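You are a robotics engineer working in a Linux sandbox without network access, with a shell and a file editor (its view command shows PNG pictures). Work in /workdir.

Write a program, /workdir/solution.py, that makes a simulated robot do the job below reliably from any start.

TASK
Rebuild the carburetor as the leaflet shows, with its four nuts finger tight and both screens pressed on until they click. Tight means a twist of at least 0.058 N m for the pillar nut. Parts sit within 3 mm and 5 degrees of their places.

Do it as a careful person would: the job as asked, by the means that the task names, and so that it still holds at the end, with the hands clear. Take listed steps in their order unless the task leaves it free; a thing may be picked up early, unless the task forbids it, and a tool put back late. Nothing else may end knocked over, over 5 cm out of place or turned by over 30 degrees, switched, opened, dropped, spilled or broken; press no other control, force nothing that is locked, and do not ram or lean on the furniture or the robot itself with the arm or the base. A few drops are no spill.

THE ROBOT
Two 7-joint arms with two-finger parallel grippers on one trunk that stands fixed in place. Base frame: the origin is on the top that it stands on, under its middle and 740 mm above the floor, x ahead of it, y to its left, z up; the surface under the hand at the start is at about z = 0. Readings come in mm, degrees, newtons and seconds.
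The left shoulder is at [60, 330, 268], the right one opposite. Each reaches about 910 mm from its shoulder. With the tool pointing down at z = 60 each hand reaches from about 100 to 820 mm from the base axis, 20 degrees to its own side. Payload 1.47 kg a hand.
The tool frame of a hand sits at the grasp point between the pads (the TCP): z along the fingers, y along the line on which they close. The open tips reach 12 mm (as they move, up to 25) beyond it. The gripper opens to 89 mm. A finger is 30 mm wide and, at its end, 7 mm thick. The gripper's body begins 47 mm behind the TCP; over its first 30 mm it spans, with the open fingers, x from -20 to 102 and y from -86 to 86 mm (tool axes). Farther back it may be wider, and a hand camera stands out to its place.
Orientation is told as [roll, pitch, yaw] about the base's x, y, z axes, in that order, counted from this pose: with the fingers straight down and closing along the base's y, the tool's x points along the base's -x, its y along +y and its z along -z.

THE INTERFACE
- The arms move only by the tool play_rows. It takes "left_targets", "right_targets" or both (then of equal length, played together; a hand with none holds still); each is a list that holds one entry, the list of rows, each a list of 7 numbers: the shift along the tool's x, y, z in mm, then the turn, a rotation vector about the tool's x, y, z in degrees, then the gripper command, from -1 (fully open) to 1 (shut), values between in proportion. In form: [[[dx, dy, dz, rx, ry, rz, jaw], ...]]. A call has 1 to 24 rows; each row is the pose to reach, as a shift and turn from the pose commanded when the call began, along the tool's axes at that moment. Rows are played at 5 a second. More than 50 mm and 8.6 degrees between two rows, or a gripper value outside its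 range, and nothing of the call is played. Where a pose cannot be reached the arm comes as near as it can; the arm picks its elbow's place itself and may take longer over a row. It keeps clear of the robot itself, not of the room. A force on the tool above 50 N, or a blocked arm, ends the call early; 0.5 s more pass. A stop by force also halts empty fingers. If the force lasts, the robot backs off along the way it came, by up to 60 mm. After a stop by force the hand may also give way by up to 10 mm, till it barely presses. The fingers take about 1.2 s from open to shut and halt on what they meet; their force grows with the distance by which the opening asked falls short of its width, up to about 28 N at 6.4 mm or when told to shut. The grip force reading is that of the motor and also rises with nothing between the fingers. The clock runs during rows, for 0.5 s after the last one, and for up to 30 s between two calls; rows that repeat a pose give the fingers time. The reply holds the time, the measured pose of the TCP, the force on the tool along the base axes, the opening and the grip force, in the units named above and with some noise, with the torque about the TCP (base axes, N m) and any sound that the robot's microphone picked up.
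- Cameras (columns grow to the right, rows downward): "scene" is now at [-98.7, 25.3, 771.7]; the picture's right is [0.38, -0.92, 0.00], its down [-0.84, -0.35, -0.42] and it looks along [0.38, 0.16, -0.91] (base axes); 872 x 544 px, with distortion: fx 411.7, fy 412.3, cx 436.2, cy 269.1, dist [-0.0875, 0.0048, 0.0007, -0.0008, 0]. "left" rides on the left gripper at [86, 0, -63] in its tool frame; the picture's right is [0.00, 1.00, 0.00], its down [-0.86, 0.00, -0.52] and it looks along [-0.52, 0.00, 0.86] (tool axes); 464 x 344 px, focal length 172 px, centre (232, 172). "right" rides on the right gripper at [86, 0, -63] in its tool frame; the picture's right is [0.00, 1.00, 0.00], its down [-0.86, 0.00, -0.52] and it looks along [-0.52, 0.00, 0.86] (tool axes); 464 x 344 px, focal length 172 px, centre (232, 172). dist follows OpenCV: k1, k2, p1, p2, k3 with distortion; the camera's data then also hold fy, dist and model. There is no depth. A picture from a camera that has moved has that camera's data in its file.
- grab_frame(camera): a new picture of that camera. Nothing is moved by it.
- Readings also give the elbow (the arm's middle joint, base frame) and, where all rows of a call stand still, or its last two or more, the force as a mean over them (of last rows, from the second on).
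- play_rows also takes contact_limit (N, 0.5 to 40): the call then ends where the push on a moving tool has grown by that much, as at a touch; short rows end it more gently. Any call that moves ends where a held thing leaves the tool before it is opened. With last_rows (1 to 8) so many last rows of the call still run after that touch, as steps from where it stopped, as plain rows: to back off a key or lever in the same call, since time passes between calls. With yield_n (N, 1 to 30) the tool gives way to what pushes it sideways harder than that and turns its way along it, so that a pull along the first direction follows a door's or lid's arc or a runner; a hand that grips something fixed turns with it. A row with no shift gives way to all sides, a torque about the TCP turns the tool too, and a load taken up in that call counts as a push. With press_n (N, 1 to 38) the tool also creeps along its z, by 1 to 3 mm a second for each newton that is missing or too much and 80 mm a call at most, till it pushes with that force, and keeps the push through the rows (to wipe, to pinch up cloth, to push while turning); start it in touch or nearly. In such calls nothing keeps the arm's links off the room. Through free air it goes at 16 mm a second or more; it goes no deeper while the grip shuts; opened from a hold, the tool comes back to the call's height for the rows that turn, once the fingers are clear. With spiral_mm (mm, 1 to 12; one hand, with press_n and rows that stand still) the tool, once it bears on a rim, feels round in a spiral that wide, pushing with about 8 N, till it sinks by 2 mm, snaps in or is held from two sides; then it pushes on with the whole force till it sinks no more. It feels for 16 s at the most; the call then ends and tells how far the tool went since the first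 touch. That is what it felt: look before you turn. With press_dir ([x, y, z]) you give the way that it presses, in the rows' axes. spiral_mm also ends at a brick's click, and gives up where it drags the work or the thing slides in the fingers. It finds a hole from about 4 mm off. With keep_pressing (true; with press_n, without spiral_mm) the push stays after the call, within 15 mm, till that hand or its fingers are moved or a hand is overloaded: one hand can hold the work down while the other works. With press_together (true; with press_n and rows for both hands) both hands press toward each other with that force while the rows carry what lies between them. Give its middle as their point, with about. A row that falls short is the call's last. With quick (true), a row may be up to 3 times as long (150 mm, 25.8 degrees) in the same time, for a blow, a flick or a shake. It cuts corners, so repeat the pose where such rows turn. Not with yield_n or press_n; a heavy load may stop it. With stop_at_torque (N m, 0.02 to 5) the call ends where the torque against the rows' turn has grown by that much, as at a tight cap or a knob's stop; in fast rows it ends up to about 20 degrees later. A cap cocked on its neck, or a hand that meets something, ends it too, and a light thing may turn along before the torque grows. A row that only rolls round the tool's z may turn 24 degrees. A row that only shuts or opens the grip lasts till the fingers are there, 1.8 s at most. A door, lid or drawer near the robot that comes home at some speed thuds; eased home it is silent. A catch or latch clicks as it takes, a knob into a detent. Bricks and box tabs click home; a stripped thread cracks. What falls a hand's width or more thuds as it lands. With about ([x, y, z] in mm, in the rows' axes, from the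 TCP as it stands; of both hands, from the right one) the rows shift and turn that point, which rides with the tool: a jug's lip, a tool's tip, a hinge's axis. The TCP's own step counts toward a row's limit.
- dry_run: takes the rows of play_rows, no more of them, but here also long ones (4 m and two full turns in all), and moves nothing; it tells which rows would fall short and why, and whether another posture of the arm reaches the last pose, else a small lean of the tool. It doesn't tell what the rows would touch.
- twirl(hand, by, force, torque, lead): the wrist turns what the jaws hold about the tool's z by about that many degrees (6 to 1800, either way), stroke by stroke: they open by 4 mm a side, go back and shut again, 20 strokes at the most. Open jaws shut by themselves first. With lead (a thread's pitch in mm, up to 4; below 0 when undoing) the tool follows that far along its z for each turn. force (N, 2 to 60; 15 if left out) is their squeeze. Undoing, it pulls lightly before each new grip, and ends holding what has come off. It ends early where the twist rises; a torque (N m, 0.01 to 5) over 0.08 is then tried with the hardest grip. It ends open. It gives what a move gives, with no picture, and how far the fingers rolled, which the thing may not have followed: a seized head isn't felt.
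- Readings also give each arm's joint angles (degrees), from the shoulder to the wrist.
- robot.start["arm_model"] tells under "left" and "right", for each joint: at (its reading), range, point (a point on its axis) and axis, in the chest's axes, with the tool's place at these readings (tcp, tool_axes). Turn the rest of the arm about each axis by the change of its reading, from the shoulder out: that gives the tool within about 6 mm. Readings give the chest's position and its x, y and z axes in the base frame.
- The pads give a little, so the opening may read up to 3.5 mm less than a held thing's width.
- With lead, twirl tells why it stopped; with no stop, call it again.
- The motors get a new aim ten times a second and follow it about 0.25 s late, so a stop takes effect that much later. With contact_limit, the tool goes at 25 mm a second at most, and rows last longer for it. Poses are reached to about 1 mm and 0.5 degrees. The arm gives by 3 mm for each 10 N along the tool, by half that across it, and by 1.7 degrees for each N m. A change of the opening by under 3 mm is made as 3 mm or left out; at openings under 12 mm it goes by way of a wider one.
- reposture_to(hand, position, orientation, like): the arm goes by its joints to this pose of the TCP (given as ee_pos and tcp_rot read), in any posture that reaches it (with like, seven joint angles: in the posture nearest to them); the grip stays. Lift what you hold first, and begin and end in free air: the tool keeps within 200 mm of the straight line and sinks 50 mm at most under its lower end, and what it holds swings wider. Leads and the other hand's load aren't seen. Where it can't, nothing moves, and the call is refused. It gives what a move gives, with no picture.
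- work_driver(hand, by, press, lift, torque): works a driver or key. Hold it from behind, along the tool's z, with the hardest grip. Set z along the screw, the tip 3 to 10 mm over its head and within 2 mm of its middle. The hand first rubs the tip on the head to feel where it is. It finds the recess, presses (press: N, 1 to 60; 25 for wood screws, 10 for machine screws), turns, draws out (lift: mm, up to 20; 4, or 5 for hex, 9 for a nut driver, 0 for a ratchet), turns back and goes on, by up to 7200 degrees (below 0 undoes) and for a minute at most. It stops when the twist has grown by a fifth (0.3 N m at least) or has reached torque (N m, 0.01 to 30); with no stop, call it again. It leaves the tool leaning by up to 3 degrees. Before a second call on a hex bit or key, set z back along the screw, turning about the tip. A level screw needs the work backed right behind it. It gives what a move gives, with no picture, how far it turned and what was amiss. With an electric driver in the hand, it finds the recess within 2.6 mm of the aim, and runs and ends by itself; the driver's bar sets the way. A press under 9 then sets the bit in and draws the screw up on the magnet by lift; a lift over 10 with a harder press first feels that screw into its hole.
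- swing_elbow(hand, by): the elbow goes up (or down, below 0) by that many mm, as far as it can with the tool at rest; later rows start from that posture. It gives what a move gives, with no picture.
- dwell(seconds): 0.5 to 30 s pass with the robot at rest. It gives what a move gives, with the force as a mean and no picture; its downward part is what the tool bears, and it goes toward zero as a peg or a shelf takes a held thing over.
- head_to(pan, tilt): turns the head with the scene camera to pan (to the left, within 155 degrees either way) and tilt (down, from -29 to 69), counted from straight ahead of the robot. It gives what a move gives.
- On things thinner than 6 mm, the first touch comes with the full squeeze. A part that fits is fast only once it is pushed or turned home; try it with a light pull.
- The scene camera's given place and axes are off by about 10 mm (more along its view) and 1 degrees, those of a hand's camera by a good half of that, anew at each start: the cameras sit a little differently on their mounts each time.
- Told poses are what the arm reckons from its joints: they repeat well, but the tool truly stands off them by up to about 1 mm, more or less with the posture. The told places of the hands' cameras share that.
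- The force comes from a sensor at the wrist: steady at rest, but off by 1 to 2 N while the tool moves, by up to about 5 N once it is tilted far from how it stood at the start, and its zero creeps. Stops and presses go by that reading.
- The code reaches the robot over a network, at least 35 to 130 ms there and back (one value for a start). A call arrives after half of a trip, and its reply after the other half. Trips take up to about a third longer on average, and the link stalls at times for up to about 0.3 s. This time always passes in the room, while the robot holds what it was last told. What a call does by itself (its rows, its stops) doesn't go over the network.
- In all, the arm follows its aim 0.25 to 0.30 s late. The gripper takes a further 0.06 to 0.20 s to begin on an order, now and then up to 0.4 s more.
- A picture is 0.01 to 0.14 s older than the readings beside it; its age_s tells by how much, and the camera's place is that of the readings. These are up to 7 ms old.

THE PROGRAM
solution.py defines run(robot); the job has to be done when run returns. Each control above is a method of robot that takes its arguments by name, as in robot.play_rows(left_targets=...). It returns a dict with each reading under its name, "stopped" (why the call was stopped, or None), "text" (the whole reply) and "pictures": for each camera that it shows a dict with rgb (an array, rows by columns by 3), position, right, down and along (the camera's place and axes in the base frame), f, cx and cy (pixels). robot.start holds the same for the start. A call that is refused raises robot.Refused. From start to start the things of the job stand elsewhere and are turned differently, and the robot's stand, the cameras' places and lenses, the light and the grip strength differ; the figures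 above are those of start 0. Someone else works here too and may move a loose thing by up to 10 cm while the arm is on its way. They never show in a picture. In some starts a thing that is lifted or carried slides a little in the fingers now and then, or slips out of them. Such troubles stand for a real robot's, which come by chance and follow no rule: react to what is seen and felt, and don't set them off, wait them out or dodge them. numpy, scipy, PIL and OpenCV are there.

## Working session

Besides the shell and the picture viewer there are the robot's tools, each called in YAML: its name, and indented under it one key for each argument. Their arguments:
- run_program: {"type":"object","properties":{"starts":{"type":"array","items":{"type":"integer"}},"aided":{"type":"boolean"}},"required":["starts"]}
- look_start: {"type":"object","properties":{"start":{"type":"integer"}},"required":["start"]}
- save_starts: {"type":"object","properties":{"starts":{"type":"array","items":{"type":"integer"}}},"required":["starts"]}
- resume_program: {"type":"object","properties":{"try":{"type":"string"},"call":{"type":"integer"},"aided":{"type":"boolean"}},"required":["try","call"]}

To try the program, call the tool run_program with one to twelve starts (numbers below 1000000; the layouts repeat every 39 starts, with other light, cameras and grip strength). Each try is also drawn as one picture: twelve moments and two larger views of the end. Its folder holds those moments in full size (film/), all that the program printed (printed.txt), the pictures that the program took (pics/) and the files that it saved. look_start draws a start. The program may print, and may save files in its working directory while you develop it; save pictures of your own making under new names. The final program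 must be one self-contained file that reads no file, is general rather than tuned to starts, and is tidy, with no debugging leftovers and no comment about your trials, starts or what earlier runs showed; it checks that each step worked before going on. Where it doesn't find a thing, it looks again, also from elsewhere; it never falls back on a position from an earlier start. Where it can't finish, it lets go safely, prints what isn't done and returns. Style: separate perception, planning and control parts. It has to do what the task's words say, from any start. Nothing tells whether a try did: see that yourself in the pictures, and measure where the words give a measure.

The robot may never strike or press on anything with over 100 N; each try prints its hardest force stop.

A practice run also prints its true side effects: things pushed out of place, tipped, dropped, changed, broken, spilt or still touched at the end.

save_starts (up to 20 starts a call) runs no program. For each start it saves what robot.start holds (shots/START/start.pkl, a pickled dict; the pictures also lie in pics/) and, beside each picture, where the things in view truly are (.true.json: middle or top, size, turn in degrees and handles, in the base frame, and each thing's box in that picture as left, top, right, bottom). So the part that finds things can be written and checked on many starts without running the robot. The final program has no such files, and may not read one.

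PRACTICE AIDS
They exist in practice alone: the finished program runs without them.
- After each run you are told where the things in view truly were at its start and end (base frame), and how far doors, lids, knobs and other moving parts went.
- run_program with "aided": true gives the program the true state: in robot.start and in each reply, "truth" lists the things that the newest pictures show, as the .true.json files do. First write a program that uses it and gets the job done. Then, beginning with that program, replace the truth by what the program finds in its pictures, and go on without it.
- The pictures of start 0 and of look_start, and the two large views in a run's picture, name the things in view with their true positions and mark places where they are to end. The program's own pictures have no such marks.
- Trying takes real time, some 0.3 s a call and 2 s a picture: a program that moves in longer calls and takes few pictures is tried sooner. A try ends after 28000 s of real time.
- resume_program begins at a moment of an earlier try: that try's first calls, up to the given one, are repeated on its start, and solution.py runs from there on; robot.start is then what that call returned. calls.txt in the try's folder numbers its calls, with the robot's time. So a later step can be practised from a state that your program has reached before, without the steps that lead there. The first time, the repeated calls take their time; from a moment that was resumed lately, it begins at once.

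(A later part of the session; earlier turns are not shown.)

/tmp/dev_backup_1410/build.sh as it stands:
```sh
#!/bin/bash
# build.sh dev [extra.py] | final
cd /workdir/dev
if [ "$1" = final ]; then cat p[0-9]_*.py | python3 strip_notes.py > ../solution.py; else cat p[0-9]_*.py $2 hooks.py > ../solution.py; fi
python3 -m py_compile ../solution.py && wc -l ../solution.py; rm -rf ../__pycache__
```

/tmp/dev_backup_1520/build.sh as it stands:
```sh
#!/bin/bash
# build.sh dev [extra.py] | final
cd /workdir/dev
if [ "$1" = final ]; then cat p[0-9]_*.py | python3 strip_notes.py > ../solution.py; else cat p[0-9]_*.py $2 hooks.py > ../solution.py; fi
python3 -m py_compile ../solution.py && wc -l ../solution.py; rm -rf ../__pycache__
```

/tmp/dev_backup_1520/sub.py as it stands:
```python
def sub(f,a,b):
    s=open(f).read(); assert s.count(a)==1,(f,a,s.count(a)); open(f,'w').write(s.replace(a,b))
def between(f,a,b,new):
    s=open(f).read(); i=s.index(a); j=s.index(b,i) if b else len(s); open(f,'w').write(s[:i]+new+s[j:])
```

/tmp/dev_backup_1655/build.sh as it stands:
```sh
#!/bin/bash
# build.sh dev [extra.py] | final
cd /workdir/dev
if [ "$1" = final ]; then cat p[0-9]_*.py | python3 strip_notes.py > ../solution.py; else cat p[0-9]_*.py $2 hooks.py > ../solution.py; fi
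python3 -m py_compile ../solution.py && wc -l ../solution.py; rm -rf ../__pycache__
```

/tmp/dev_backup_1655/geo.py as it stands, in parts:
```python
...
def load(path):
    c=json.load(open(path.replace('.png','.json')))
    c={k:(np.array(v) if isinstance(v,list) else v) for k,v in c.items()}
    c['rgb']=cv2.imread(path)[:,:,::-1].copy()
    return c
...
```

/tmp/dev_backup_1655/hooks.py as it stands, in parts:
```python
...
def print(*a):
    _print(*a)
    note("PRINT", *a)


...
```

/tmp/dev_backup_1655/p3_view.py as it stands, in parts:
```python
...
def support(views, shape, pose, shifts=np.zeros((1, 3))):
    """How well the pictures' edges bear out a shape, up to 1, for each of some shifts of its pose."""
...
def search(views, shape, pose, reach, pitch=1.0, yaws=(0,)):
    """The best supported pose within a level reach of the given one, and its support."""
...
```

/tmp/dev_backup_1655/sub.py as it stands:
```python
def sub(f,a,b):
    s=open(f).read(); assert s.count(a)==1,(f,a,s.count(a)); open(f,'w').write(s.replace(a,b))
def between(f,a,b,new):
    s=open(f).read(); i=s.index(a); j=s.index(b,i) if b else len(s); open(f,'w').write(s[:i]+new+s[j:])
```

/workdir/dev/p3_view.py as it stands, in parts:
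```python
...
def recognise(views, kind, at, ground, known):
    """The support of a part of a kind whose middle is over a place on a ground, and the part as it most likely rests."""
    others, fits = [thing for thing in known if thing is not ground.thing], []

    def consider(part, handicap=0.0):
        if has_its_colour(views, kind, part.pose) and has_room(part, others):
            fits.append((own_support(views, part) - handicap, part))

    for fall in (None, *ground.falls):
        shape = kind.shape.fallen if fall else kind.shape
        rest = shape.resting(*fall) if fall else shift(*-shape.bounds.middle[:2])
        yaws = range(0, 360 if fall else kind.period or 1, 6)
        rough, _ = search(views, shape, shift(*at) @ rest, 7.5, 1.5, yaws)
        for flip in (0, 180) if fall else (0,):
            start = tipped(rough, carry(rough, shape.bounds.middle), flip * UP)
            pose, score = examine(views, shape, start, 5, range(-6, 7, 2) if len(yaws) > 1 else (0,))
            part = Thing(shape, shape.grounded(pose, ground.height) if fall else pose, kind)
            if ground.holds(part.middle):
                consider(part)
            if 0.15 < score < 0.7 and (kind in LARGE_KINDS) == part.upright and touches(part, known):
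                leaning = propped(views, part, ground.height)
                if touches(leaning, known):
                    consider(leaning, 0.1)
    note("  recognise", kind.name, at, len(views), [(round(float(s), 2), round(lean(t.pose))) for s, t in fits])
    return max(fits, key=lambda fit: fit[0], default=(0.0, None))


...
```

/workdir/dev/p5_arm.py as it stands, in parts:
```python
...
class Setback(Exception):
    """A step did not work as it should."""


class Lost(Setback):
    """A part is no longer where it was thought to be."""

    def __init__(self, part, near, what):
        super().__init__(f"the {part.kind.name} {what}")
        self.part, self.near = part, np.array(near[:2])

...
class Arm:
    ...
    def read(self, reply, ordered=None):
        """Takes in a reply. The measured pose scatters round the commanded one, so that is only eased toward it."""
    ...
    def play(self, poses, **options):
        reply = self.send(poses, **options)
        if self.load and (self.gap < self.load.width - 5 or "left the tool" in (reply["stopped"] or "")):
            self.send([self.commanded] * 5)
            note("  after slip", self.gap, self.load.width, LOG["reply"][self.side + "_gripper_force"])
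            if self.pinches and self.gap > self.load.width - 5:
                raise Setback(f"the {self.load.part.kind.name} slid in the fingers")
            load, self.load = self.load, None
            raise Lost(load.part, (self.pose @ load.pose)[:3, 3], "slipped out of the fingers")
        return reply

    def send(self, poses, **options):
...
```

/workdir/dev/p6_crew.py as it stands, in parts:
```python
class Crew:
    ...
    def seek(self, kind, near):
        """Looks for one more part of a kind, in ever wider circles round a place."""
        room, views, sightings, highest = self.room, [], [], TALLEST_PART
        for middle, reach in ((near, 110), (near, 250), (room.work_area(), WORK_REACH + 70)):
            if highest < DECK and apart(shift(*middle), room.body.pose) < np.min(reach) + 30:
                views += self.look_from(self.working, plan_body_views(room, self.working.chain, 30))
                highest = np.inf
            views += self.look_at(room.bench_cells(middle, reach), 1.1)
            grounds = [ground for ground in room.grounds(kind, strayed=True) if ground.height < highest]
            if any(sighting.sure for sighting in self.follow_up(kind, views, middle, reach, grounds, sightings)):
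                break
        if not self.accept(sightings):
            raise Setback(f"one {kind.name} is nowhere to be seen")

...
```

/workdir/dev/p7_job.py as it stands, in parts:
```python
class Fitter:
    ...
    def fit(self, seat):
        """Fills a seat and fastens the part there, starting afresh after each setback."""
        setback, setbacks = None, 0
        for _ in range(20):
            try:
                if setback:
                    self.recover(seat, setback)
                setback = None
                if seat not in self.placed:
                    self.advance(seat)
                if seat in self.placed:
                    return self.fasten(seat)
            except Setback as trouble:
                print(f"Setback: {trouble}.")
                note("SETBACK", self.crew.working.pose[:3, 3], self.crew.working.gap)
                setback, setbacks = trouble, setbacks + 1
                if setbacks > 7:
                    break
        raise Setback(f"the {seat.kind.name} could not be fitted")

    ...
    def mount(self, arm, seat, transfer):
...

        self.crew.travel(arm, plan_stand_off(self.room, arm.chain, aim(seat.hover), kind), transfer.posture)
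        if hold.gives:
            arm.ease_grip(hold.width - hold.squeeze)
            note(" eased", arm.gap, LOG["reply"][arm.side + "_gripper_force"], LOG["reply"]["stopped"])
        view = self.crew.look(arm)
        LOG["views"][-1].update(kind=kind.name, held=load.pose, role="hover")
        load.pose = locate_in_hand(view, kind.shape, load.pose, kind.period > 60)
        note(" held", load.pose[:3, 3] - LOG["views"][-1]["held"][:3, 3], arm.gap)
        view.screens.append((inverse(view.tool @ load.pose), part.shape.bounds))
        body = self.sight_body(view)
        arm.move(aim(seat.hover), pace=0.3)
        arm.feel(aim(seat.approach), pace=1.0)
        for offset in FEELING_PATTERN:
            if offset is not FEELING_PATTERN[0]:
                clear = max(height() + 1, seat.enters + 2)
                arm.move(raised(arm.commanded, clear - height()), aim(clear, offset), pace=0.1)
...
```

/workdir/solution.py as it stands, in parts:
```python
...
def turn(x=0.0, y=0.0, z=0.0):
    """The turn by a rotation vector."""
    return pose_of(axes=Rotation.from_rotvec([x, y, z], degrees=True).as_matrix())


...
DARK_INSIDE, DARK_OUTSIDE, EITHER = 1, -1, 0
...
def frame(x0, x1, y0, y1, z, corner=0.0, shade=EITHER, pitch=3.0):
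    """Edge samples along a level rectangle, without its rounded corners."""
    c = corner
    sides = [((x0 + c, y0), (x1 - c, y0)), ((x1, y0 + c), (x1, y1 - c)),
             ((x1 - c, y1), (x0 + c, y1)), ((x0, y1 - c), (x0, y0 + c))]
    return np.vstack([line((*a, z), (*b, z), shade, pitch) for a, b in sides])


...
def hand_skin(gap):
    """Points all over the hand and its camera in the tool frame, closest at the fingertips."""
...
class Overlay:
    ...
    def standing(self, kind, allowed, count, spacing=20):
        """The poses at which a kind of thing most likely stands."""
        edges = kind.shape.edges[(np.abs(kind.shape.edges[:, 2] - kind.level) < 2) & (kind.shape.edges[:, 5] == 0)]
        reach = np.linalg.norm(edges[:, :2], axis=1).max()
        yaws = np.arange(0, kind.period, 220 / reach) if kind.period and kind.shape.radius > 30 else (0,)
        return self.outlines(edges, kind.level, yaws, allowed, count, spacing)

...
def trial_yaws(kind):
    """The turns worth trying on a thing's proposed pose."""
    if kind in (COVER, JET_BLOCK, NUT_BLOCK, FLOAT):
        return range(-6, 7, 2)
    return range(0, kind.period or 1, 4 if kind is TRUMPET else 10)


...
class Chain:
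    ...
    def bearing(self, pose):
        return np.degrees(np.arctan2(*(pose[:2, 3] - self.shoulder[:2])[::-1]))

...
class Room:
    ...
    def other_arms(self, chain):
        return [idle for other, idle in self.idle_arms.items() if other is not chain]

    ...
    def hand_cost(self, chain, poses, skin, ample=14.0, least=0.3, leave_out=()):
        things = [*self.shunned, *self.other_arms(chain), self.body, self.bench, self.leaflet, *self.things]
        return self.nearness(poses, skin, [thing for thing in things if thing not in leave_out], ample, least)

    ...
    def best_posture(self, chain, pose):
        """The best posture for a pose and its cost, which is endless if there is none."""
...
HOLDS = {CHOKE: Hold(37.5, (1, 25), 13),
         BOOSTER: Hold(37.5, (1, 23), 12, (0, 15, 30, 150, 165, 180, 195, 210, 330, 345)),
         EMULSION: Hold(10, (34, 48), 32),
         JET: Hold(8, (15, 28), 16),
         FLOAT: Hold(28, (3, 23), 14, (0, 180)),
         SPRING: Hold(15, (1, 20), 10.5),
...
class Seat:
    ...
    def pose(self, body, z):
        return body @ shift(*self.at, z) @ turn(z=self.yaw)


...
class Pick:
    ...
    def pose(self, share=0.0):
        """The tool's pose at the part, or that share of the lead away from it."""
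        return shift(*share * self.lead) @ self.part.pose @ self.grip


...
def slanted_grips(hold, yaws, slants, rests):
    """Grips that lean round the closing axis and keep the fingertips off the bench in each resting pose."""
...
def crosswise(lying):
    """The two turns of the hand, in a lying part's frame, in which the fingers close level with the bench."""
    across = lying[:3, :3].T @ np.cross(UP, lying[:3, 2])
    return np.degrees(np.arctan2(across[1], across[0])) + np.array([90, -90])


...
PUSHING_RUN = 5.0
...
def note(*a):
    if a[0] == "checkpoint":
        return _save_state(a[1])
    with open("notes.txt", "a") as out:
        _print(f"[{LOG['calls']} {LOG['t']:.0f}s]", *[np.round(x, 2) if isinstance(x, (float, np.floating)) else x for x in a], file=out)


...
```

```bash
cd /workdir; grep -h " real " runs/040_start*/notes.txt; grep -h -B3 "in hand" runs/037_start*/notes.txt runs/033_start*/notes.txt >/dev/null; python3 - <<'E'
import glob,re,collections
import numpy as np
D=collections.defaultdict(list); F=collections.defaultdict(list)
for f in glob.glob('runs/03[37]_start*/notes.txt')+glob.glob('runs/040_start*/notes.txt'):
    kind=None
    for l in open(f):
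        m=re.search(r'PLAN ([a-z ]+) \[',l)
        if m: kind=m[1]+(' 040' if '040' in f and m[1]=='screen' else '')
        m=re.search(r'in hand (\S+) (\S+) (\S+)',l)
        if m: D[kind].append((float(m[1]),float(m[2]),float(m[3])))
        m=re.search(r'gripped (\S+) (\S+)',l)
        if m: F[kind].append(float(m[2]))
for k,v in D.items():
    v=np.array(v); print(k,len(v),np.sort(v[:,2])[:6],np.median(v[:,2]),np.sort(v[:,2])[-2:],'force',np.sort(F[k])[:4])
E
sed -n '/^def locate_in_hand/,/^def /p' dev/p3_view.py
```

```text
[1085 2641s] real 6359.44 cpu 259.64 wall 18:34:38
[1152 2660s] real 6042.17 cpu 194.25 wall 18:28:46
[1010 2428s] real 6058.66 cpu 191.41 wall 18:29:02
[1813 4096s] real 8008.09 cpu 321.44 wall 19:02:01
[749 1952s] real 4532.85 cpu 138.57 wall 18:03:07
[744 1990s] real 3747.47 cpu 208.25 wall 17:50:32
[637 1743s] real 3225.99 cpu 125.45 wall 17:42:26
[1097 2417s] real 5863.72 cpu 140.53 wall 18:26:20
[563 1636s] real 3249.62 cpu 116.7 wall 17:41:43
[562 1648s] real 3170.45 cpu 131.38 wall 17:40:24
[1297 2831s] real 5936.09 cpu 209.78 wall 18:26:57
[668 1800s] real 4187.25 cpu 147.85 wall 17:57:21
choke tube 64 [0.5  0.59 0.59 0.6  0.61 0.62] 0.68 [0.74 0.74] force [25.8 26.1 26.2 26.7]
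booster venturi 64 [0.61 0.65 0.66 0.68 0.69 0.69] 0.775 [0.82 0.83] force [26.2 26.4 26.6 26.8]
emulsion tube 64 [0.22 0.26 0.39 0.4  0.41 0.42] 0.525 [0.71 0.71] force [26.9 27.4 27.4 27.4]
idle jet 63 [-0.    0.05  0.05  0.07  0.1   0.12] 0.34 [0.61 0.63] force [22.8 26.7 26.9 27. ]
float 31 [0.73 0.74 0.75 0.77 0.79 0.79] 0.83 [0.91 0.92] force [26.9 26.9 27.1 27.3]
pump spring 31 [0.2  0.21 0.21 0.29 0.33 0.34] 0.42 [0.53 0.55] force [27.1 27.4 27.5 27.6]
pump plunger 31 [0.47 0.47 0.49 0.49 0.49 0.51] 0.65 [0.77 0.78] force [26.3 27.3 27.5 27.5]
cover 33 [0.65 0.66 0.72 0.74 0.76 0.76] 0.8 [0.84 0.85] force [27.  27.4 27.5 27.6]
trumpet 63 [0.68 0.71 0.71 0.72 0.74 0.74] 0.81 [0.86 0.88] force [25.8 26.2 26.4 26.5]
pillar nut 122 [0.31 0.32 0.37 0.38 0.39 0.39] 0.55 [0.65 0.66] force [26.5 26.6 26.6 26.7]
screen 32 [0.26 0.29 0.32 0.32 0.33 0.33] 0.365 [0.46 0.47] force [0.  1.2 1.3 1.4]
screen 040 24 [0.03 0.04 0.05 0.06 0.07 0.07] 0.14 [0.34 0.61] force [1.4 3.8 4.  4.2]
def locate_in_hand(view, shape, held, turns):
    """The pose in the tool frame at which a view shows a held part, which may have slid down."""
    def fit(start):
        def placed(x, view):
            return view.camera, view.tool @ shift(*x[:3]) @ start @ turn(z=x[3])

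        pose = placed(align([view], shape, placed, (1, 0.6, 0.3, 2 * turns), (2, 1.5)), view)[1]
        return support([view], shape, pose)[0], inverse(view.tool) @ pose

    drops = -np.outer(np.arange(0, 10.1, 0.5), UP)
    drop = drops[support([view], shape, view.tool @ held, drops).argmax()]
    (score, pose), (slid_score, slid) = fit(held), fit(inverse(view.tool) @ shift(*drop) @ view.tool @ held)
    note("  in hand", score, drop[2], slid_score)
    return slid if slid_score > score + 0.17 else pose


def deck_white(views, body):
```

```bash
cd /workdir; for s in 49 50; do echo == $s; grep -n "doesn't go in" runs/040_start$s/notes.txt | head -1; n=$(grep -n "doesn't go in" runs/040_start$s/notes.txt | head -1 | cut -d: -f1); awk -v n=$n 'NR<=n+14' runs/040_start$s/notes.txt | tac | awk '/PLAN/{c++} c<2{print} c==2{print; exit}' | tac | cut -c1-150 | awk '/lowered/{k++; if(k>6 && k%6) next} {print}'; done
```

```text
== 49
175:[380 696s] PRINT Setback: the trumpet doesn't go in.
[387 713s] PLAN trumpet [320. 241.] left 0.13 0.0 lean 0 0 lead [ 0.  0. 28.] gap 61.5 to [304.  70. 124.] [ 37. -27. -21. 166. -15.  40. 152.]
[389 717s]  seen [-0.78  1.61  0.  ] 1.82 0.9
[392 722s]  gripped 48.1 26.2 [-0.4 -0.7  1.3] [-0.27  0.21 -0.06]
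[396 729s]   in hand 0.72 -0.5 0.72
[396 729s]  held [-0.09  0.15  0.26] 48.1
[396 729s]  site [ 0.72 -0.21 -0.02] 0.47
[399 734s]  lowered False [0. 0.] [ 0.3   0.62 12.16] [ 0.3 -0.5  0.4]
[400 737s]  lowered True [0. 0.] [0.3  0.42 5.86] [ 0.1 -0.4  0.9]
[403 740s]   seated [ 0.61  0.51 -0.4 ] 0.94 0.71
[404 740s] PLAN trumpet [176. 395.] left 3.98 0.95 lean 28 28 lead [ 0.  0. 29.] gap 61.5 to [369. 415.   0.] [ 56. -21.  -9. 140.  -4.  61. 140.]
[406 746s]  seen [0.09 0.1  1.16] 0.18 0.68
[409 752s]  closing again 50.0
== 50
177:[373 652s] PRINT Setback: the cover doesn't go in.
[380 666s] PLAN cover [121. 640.] left 2.56 0.02 lean 0 0 lead [ 0.  0. 27.] gap 35.0 to [305. 425. 118.] [-29. -18. -50. 154. -22.  39. -16.]
[384 676s]  seen [0.98 0.99 0.  ] -0.7 0.89
[387 680s]  gripped 22.1 27.6 [0.5 0.2 0.3] [-0.08 -0.03 -0.3 ]
[390 687s]   in hand 0.24 -4.0 0.65
[390 687s]  held [-0.44 -0.19  4.02] 22.1
[390 687s]  site [ 0.5   0.04 -0.06] 0.85
[393 693s]  lowered True [0. 0.] [ 0.15  0.31 15.07] [ 0.2  0.2 -3.3]
[394 695s]  lowered False [0. 0.] [ 0.05  0.21 13.27] [ 0.  -0.2 -2.7]
[395 697s]  lowered True [0. 0.] [ 0.32 -0.23  2.24] [-0.7 -0.1 -2.7]
[398 700s]   seated [0.38 0.32 0.06] -0.29 0.6
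[398 700s]  cover offset [0.4  0.31 0.02] -0.23
[399 700s] PLAN trumpet [336. 701.] left 0.2 0.0 lean 0 0 lead [ 0.  0. 28.] gap 61.5 to [305. 470. 124.] [-24. -37.   4. 154.   3.  63. 157.]
```

```bash
cd /workdir; sed -n 138,176p runs/040_start49/notes.txt | cut -c1-130 | awk '/lowered/{k++; if(k>5 && k%5) next} {print}'; echo; sed -n 132,178p runs/040_start50/notes.txt | cut -c1-130 | awk '/lowered/{k++; if(k>5 && k%5) next} {print}'; tail -3 runs/037_start20/calls.txt | cut -c1-300
```

```text
[328 610s]  lowered True [0. 0.] [-0.36  0.21 14.87] [ 0.7 -1.4  0.4]
[329 612s]  lowered True [0. 0.] [-0.26  0.11 14.87] [ 0.7 -0.9  0.8]
[331 615s]  lowered True [1.2 0. ] [ 0.85  0.01 15.67] [ 0.1 -0.6  1.2]
[332 616s]  lowered True [1.2 0. ] [ 0.85  0.01 15.67] [-0.2 -0.6  1.2]
[334 620s]  lowered True [-1.2  0. ] [-0.11  0.16 15.17] [ 0.5 -0.9  0.7]
[341 632s]  lowered True [-0.6  -1.04] [-0.17 -0.96 15.47] [ 0.3 -0.2  0.6]
[348 643s]  lowered True [ 0.6  -1.04] [-0.06 -0.85 16.37] [ 0.1 -0.6  0.8]
[356 656s]  lowered True [0.12 2.3 ] [ 0.35  2.47 16.27] [-0.1 -0.5  1.1]
[362 667s]  lowered True [-1.25  1.93] [-0.9   2.23 13.27] [-0.3 -0.9  1.1]
[370 680s]  lowered True [-1.45 -1.79] [-1.81 -2.01 16.97] [ 0.2 -0.5  1.1]
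[377 691s]  lowered True [ 1.25 -1.93] [ 1.44 -2.31 16.17] [ 0.2 -0.6  1.5]
[380 696s] PRINT Setback: the trumpet doesn't go in.
[380 696s] SETBACK [306.9  69.2 179.8] 48.1

[309 549s]  seen [-0.47  0.    0.55] -0.14 0.91
[312 554s]  gripped 22.1 27.6 [-0.3  0.   1.3] [ 0.1  -0.02  0.2 ]
[315 559s]   in hand -0.03 -5.5 0.66
[315 559s]  held [ 0.05 -0.    5.39] 22.1
[315 559s]  site [-0.21  0.05  0.05] 0.8
[318 566s]  lowered False [0. 0.] [-0.57 -0.02 12.03] [ 0.7  0.3 -3.4]
[319 568s]  lowered True [0. 0.] [ 0.11 -0.28  6.59] [-0.1  0.5 -3. ]
[320 569s]  lowered True [0. 0.] [ 0.17 -0.18  6.56] [ 0.2  0.3 -1.8]
[322 574s]  lowered False [1.2 0. ] [ 0.1   0.12 13.  ] [ 0.2  0.4 -3.4]
[323 576s]  lowered True [1.2 0. ] [ 0.28 -0.25  5.95] [ 0.4  0.4 -2.6]
[329 586s]  lowered True [-1.2  0. ] [-0.23  0.09  5.56] [-0.2  0.  -2.3]
[336 598s]  lowered True [-0.6  -1.04] [-0.13 -0.75  4.96] [-0.1  0.3 -2.5]
[343 610s]  lowered False [ 0.6  -1.04] [-0.02 -0.28 12.75] [-0.2  0.4 -3.4]
[349 619s]  lowered True [2.22 0.6 ] [ 0.55 -0.02 15.28] [-4.3 -0.9 -2.3]
[357 630s]  lowered True [-1.25  1.93] [-0.73  1.22 19.36] [ 1.  -4.2 -3.5]
[365 641s]  lowered True [-1.45 -1.79] [-0.72 -0.78 17.35] [ 1.4  3.1 -3.3]
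[373 652s]  lowered True [ 2.15 -0.82] [ 0.19 -1.55 19.52] [-1.5  6.  -2.8]
[373 652s] PRINT Setback: the cover doesn't go in.
[373 652s] SETBACK [326.7 423.9 177.1] 22.1
584 1625.0 s play_rows
585 1626.8 s play_rows
586 1630.7 s play_rows
```

```bash
cd /workdir/dev; cp /tmp/dev_backup_1655/p4_plan.py /tmp/dev_backup_1655/p5_arm.py /tmp/dev_backup_1655/p7_job.py .; cat > /tmp/a.py <<'E'
exec(open('sub.py').read())
sub('p3_view.py','''    others, fits = [thing for thing in known if thing is not ground.thing], []

    def consider''','''    if not views:
        return 0.0, None
    others, fits = [thing for thing in known if thing is not ground.thing], []

    def consider''')
sub('p5_arm.py','''    """A step did not work as it should."""

''','''    """A step did not work as it should."""
    gravity = 1


class Missing(Setback):
    """A search of the whole bench has not turned up a part."""
    gravity = 3

''')
sub('p6_crew.py','raise Setback(f"one {kind.name} is nowhere to be seen")','raise Missing(f"one {kind.name} is nowhere to be seen")')
sub('p7_job.py','setback, setbacks = trouble, setbacks + 1','setback, setbacks = trouble, setbacks + trouble.gravity')
sub('p7_job.py','''        note(" held", load''','''        if not arm.pinches and support([view], kind.shape, view.tool @ load.pose)[0] < 0.2:
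            raise arm.loss()
        note(" held", load''')
sub('p5_arm.py','''            load, self.load = self.load, None
            raise Lost(load.part, (self.pose @ load.pose)[:3, 3], "slipped out of the fingers")
        return reply
''','''            raise self.loss()
        return reply

    def loss(self):
        """Counts the hand as empty, and returns the setback that tells of it."""
        load, self.load = self.load, None
        return Lost(load.part, (self.pose @ load.pose)[:3, 3], "slipped out of the fingers")
''')
E
python3 - < /tmp/a.py; diff <(cat /tmp/dev_backup_1655/p[0-9]_*.py) <(cat p[0-9]_*.py); ./build.sh final; python3 /tmp/u.py; awk 'length>125{print FILENAME": "FNR": "$0}' ../solution.py
```

```text
966a967,968
>     if not views:
>         return 0.0, None
1784a1787,1792
>     gravity = 1
> 
> 
> class Missing(Setback):
>     """A search of the whole bench has not turned up a part."""
>     gravity = 3
1848,1849c1856
<             load, self.load = self.load, None
<             raise Lost(load.part, (self.pose @ load.pose)[:3, 3], "slipped out of the fingers")
---
>             raise self.loss()
1851a1859,1863
>     def loss(self):
>         """Counts the hand as empty, and returns the setback that tells of it."""
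>         load, self.load = self.load, None
>         return Lost(load.part, (self.pose @ load.pose)[:3, 3], "slipped out of the fingers")
> 
2081c2093
<             raise Setback(f"one {kind.name} is nowhere to be seen")
---
>             raise Missing(f"one {kind.name} is nowhere to be seen")
2094c2106
<             if not close or ground.height > TALLEST_PART:
---
>             if not close or ground.height > TALLEST_PART or ground.thing is self.room.body:
2135c2147
<                 setback, setbacks = trouble, setbacks + 1
---
>                 setback, setbacks = trouble, setbacks + trouble.gravity
2326a2339,2340
>         if not arm.pinches and support([view], kind.shape, view.tool @ load.pose)[0] < 0.2:
>             raise arm.loss()
2486 ../solution.py
unused ['_']
find_leaflet {'total'}
undefined set()
long lines [(291, 130), (748, 133), (919, 140), (1214, 131), (1262, 128), (1311, 126), (1436, 130), (1636, 126), (1698, 127), (1718, 126), (1765, 132)]
../solution.py: 291:                  [frame(-20, 20, -4.2, 4.2, 26.9, 0.7, DARK_OUTSIDE, 2), frame(-32.3, 32.3, -13.3, 13.3, 23.1, 4, DARK_INSIDE, 4),
../solution.py: 748:         return [shift(*at, self.floor) @ turn(z=spin[cell]) for at, cell in self.chart.peaks(score, count, spacing) if allowed[cell]]
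../solution.py: 919:     trials = [(kind.shape, pose, trial_yaws(kind)) for pose in overlay.standing(kind, free, *((16, 8) if kind in SMALL_KINDS else (5, 20)))]
../solution.py: 1214:             return Ground(RACK_FLOOR, lambda points: np.linalg.norm(points[..., None, :2] - holes, axis=-1).min(-1) < 3, (), block)
../solution.py: 1262:         others = [self.pole, *self.other_arms(chain), *(column for other, column in self.columns.items() if other is not chain)]
../solution.py: 1311:             chain.place(np.interp(s, (0, 1), radii) + bulge * np.sin(np.pi * s), chain.bearing(start) + s * sweep, height(s)),
../solution.py: 1436: OTHER_HOLDS = {BOOSTER: Hold(46, (1, 23), 12, (45, 60, 75, 90, 105, 120, 135, 225, 240, 255, 270, 285, 300, 315), narrowest=37.5),
../solution.py: 1636:         if room.best_posture(chain, pose)[1] + room.hand_cost(chain, pose[None], hand_skin(HOLDS[kind].width), 30, 15)[0] < 5:
../solution.py: 1698:     return plan_transfers(room, chains, part, hold, slanted_grips(hold, crosswise(now), range(-160, 161, 10), [now]), goals, 6)
../solution.py: 1718:     meets = np.min([part.distance(fingers + run * ways[:, None]).min(1) for run in PUSHING_RUN + np.arange(1, 6)], axis=0) < 0
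../solution.py: 1765:             found += [transfer for hold, grips in options for transfer in plan_transfers(room, chains, part, hold, grips, goals, 6)]
```

```bash
cd /workdir/dev; cp ../solution.py /tmp/before_fmt.py; cat > /tmp/a.py <<'E'
exec(open('sub.py').read())
import glob
def anywhere(a,b):
    fs=[f for f in sorted(glob.glob('p[0-9]_*.py')) if a in open(f).read()]
    assert len(fs)==1,(a,fs); sub(fs[0],a,b)
anywhere("26.9, 0.7, DARK_OUTSIDE, 2), frame(-32.3","26.9, 0.7, DARK_OUTSIDE, 2),\n                  frame(-32.3")
anywhere("@ turn(z=spin[cell]) for at, cell in","@ turn(z=spin[cell])\n                for at, cell in")
anywhere("trial_yaws(kind)) for pose in overlay.standing(","trial_yaws(kind))\n              for pose in overlay.standing(")
anywhere("axis=-1).min(-1) < 3, (), block)","axis=-1).min(-1) < 3,\n                          (), block)")
anywhere("others = [self.pole, *self.other_arms(chain), *(column","others = [self.pole, *self.other_arms(chain),\n                  *(column")
anywhere("np.sin(np.pi * s), chain.bearing(start) + s * sweep","np.sin(np.pi * s),\n                        chain.bearing(start) + s * sweep")
anywhere("285, 300, 315), narrowest=37.5),","285, 300, 315),\n                             narrowest=37.5),")
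anywhere("""        if room.best_posture(chain, pose)[1] + room.hand_cost(chain, pose[None], hand_skin(HOLDS[kind].width), 30, 15)[0] < 5:""","""        if (room.best_posture(chain, pose)[1]
                + room.hand_cost(chain, pose[None], hand_skin(HOLDS[kind].width), 30, 15)[0] < 5):""")
anywhere("part, hold, slanted_grips(hold, crosswise(now), range(-160","part, hold,\n                          slanted_grips(hold, crosswise(now), range(-160")
anywhere(".min(1) for run in PUSHING_RUN",".min(1)\n                    for run in PUSHING_RUN")
anywhere("[transfer for hold, grips in options for transfer in plan_transfers","[transfer for hold, grips in options\n                      for transfer in plan_transfers")
E
python3 - < /tmp/a.py; ./build.sh final; python3 -c "
import ast; print('same tree', ast.dump(ast.parse(open('/tmp/before_fmt.py').read()))==ast.dump(ast.parse(open('/workdir/solution.py').read())))"; python3 /tmp/u.py; grep -n "total" ../solution.py | head; grep -niE "note\(|LOG|pickle|open\(|start [0-9]|trial|debug|run [0-9]|TODO|truth" ../solution.py | cut -c1-150; sed -n 1,32p ../solution.py; grep -n -B3 -A3 "arm.loss()" ../solution.py
```

```text
2497 ../solution.py
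same tree True
unused ['_']
find_leaflet {'total'}
undefined set()
long lines []
591:    total, count = np.zeros(len(shifts)), 0
596:            total += (sample((view.softened if shape.fuzzy else view).grain, uv) * doubled(normal)).sum((1, 2))
598:    return total / max(count, 0.25 * len(shape.edges) * len(views), 1)
737:        total = np.zeros((*self.weight.shape, 2), np.float32)
739:            total[cells] += measure(edge_field(patch.lay(view, view.tone, self.floor + z))) * weight[..., None]
740:        return total / self.weight[..., None]
1018:    for pose, total in zip(poses, contrast):
1022:            total += (np.clip(step, -0.3, 0.3) * ((inner > 0) & (inner < view.size)).all(-1)).sum(1)
1602:            total = costs + strained + room.hand_cost(chain, part.pose @ poses, skin[::5], leave_out=[part])
1603:            options += [(total[k], costs[k], poses[k]) for k in np.argsort(total)[:2] if total[k] < np.inf]
499:        self.tone = cv2.GaussianBlur(np.log(rgb.astype(np.float32) + TONE_FLOOR), (0, 0), 0.6)
640:    trials = [tipped(pose, carry(pose, shape.bounds.middle), yaw * UP) for yaw in yaws]
641:    scores = np.array([support(views, shape, trial, shifts) for trial in trials])
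643:    return shift(*shifts[j]) @ trials[i], scores[i, j]
802:def trial_yaws(kind):
846:                fits.append((*examine(close, kind.shape, pose, 5, trial_yaws(kind))[::-1], kind))
864:                pose, score = examine(close, kind.shape, shift(*at), 6, trial_yaws(kind))
921:    trials = [(kind.shape, pose, trial_yaws(kind))
925:        trials += [(shape, pose, range(-12, 13, 4)) for pose in overlay.lying(shape, shape.resting(*fall), free, 8)]
927:    for shape, pose, yaws in trials:
959:    trials = [part.shape.grounded(tipped(part.pose, part.middle, tilt * turn(z=way)[:3, 0]), floor)
962:    starts = sorted((search(views, part.shape, pose, 12, 2.0, yaws) for pose in trials), key=lambda start: -start[1])
"""Rebuilds the carburetor: finds the body and its parts, then fits them in the leaflet's order.

Lengths are in mm and angles in degrees. A pose is a 4 x 4 matrix in the robot's base frame.
"""
from collections.abc import Callable
from copy import copy
from dataclasses import dataclass, replace
from functools import cached_property, lru_cache

import cv2
import numpy as np
from scipy.spatial.transform import Rotation

# ======================================================================================
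# Geometry
# ======================================================================================

UP = np.array([0.0, 0.0, 1.0])


def unit(v):
    return v / np.maximum(np.linalg.norm(v, axis=-1, keepdims=True), 1e-12)


def wrap(angle, period=360):
    return (angle + period / 2) % period - period / 2


def pose_of(position=(0, 0, 0), axes=np.eye(3)):
    pose = np.eye(4)
    pose[:3, :3], pose[:3, 3] = axes, position
    return pose
2326-        view = self.crew.look(arm)
2327-        load.pose = locate_in_hand(view, kind.shape, load.pose, kind.period > 60)
2328-        if not arm.pinches and support([view], kind.shape, view.tool @ load.pose)[0] < 0.2:
2329:            raise arm.loss()
2330-        view.screens.append((inverse(view.tool @ load.pose), part.shape.bounds))
2331-        body = self.sight_body(view)
2332-        arm.move(aim(seat.hover), pace=0.3)
```

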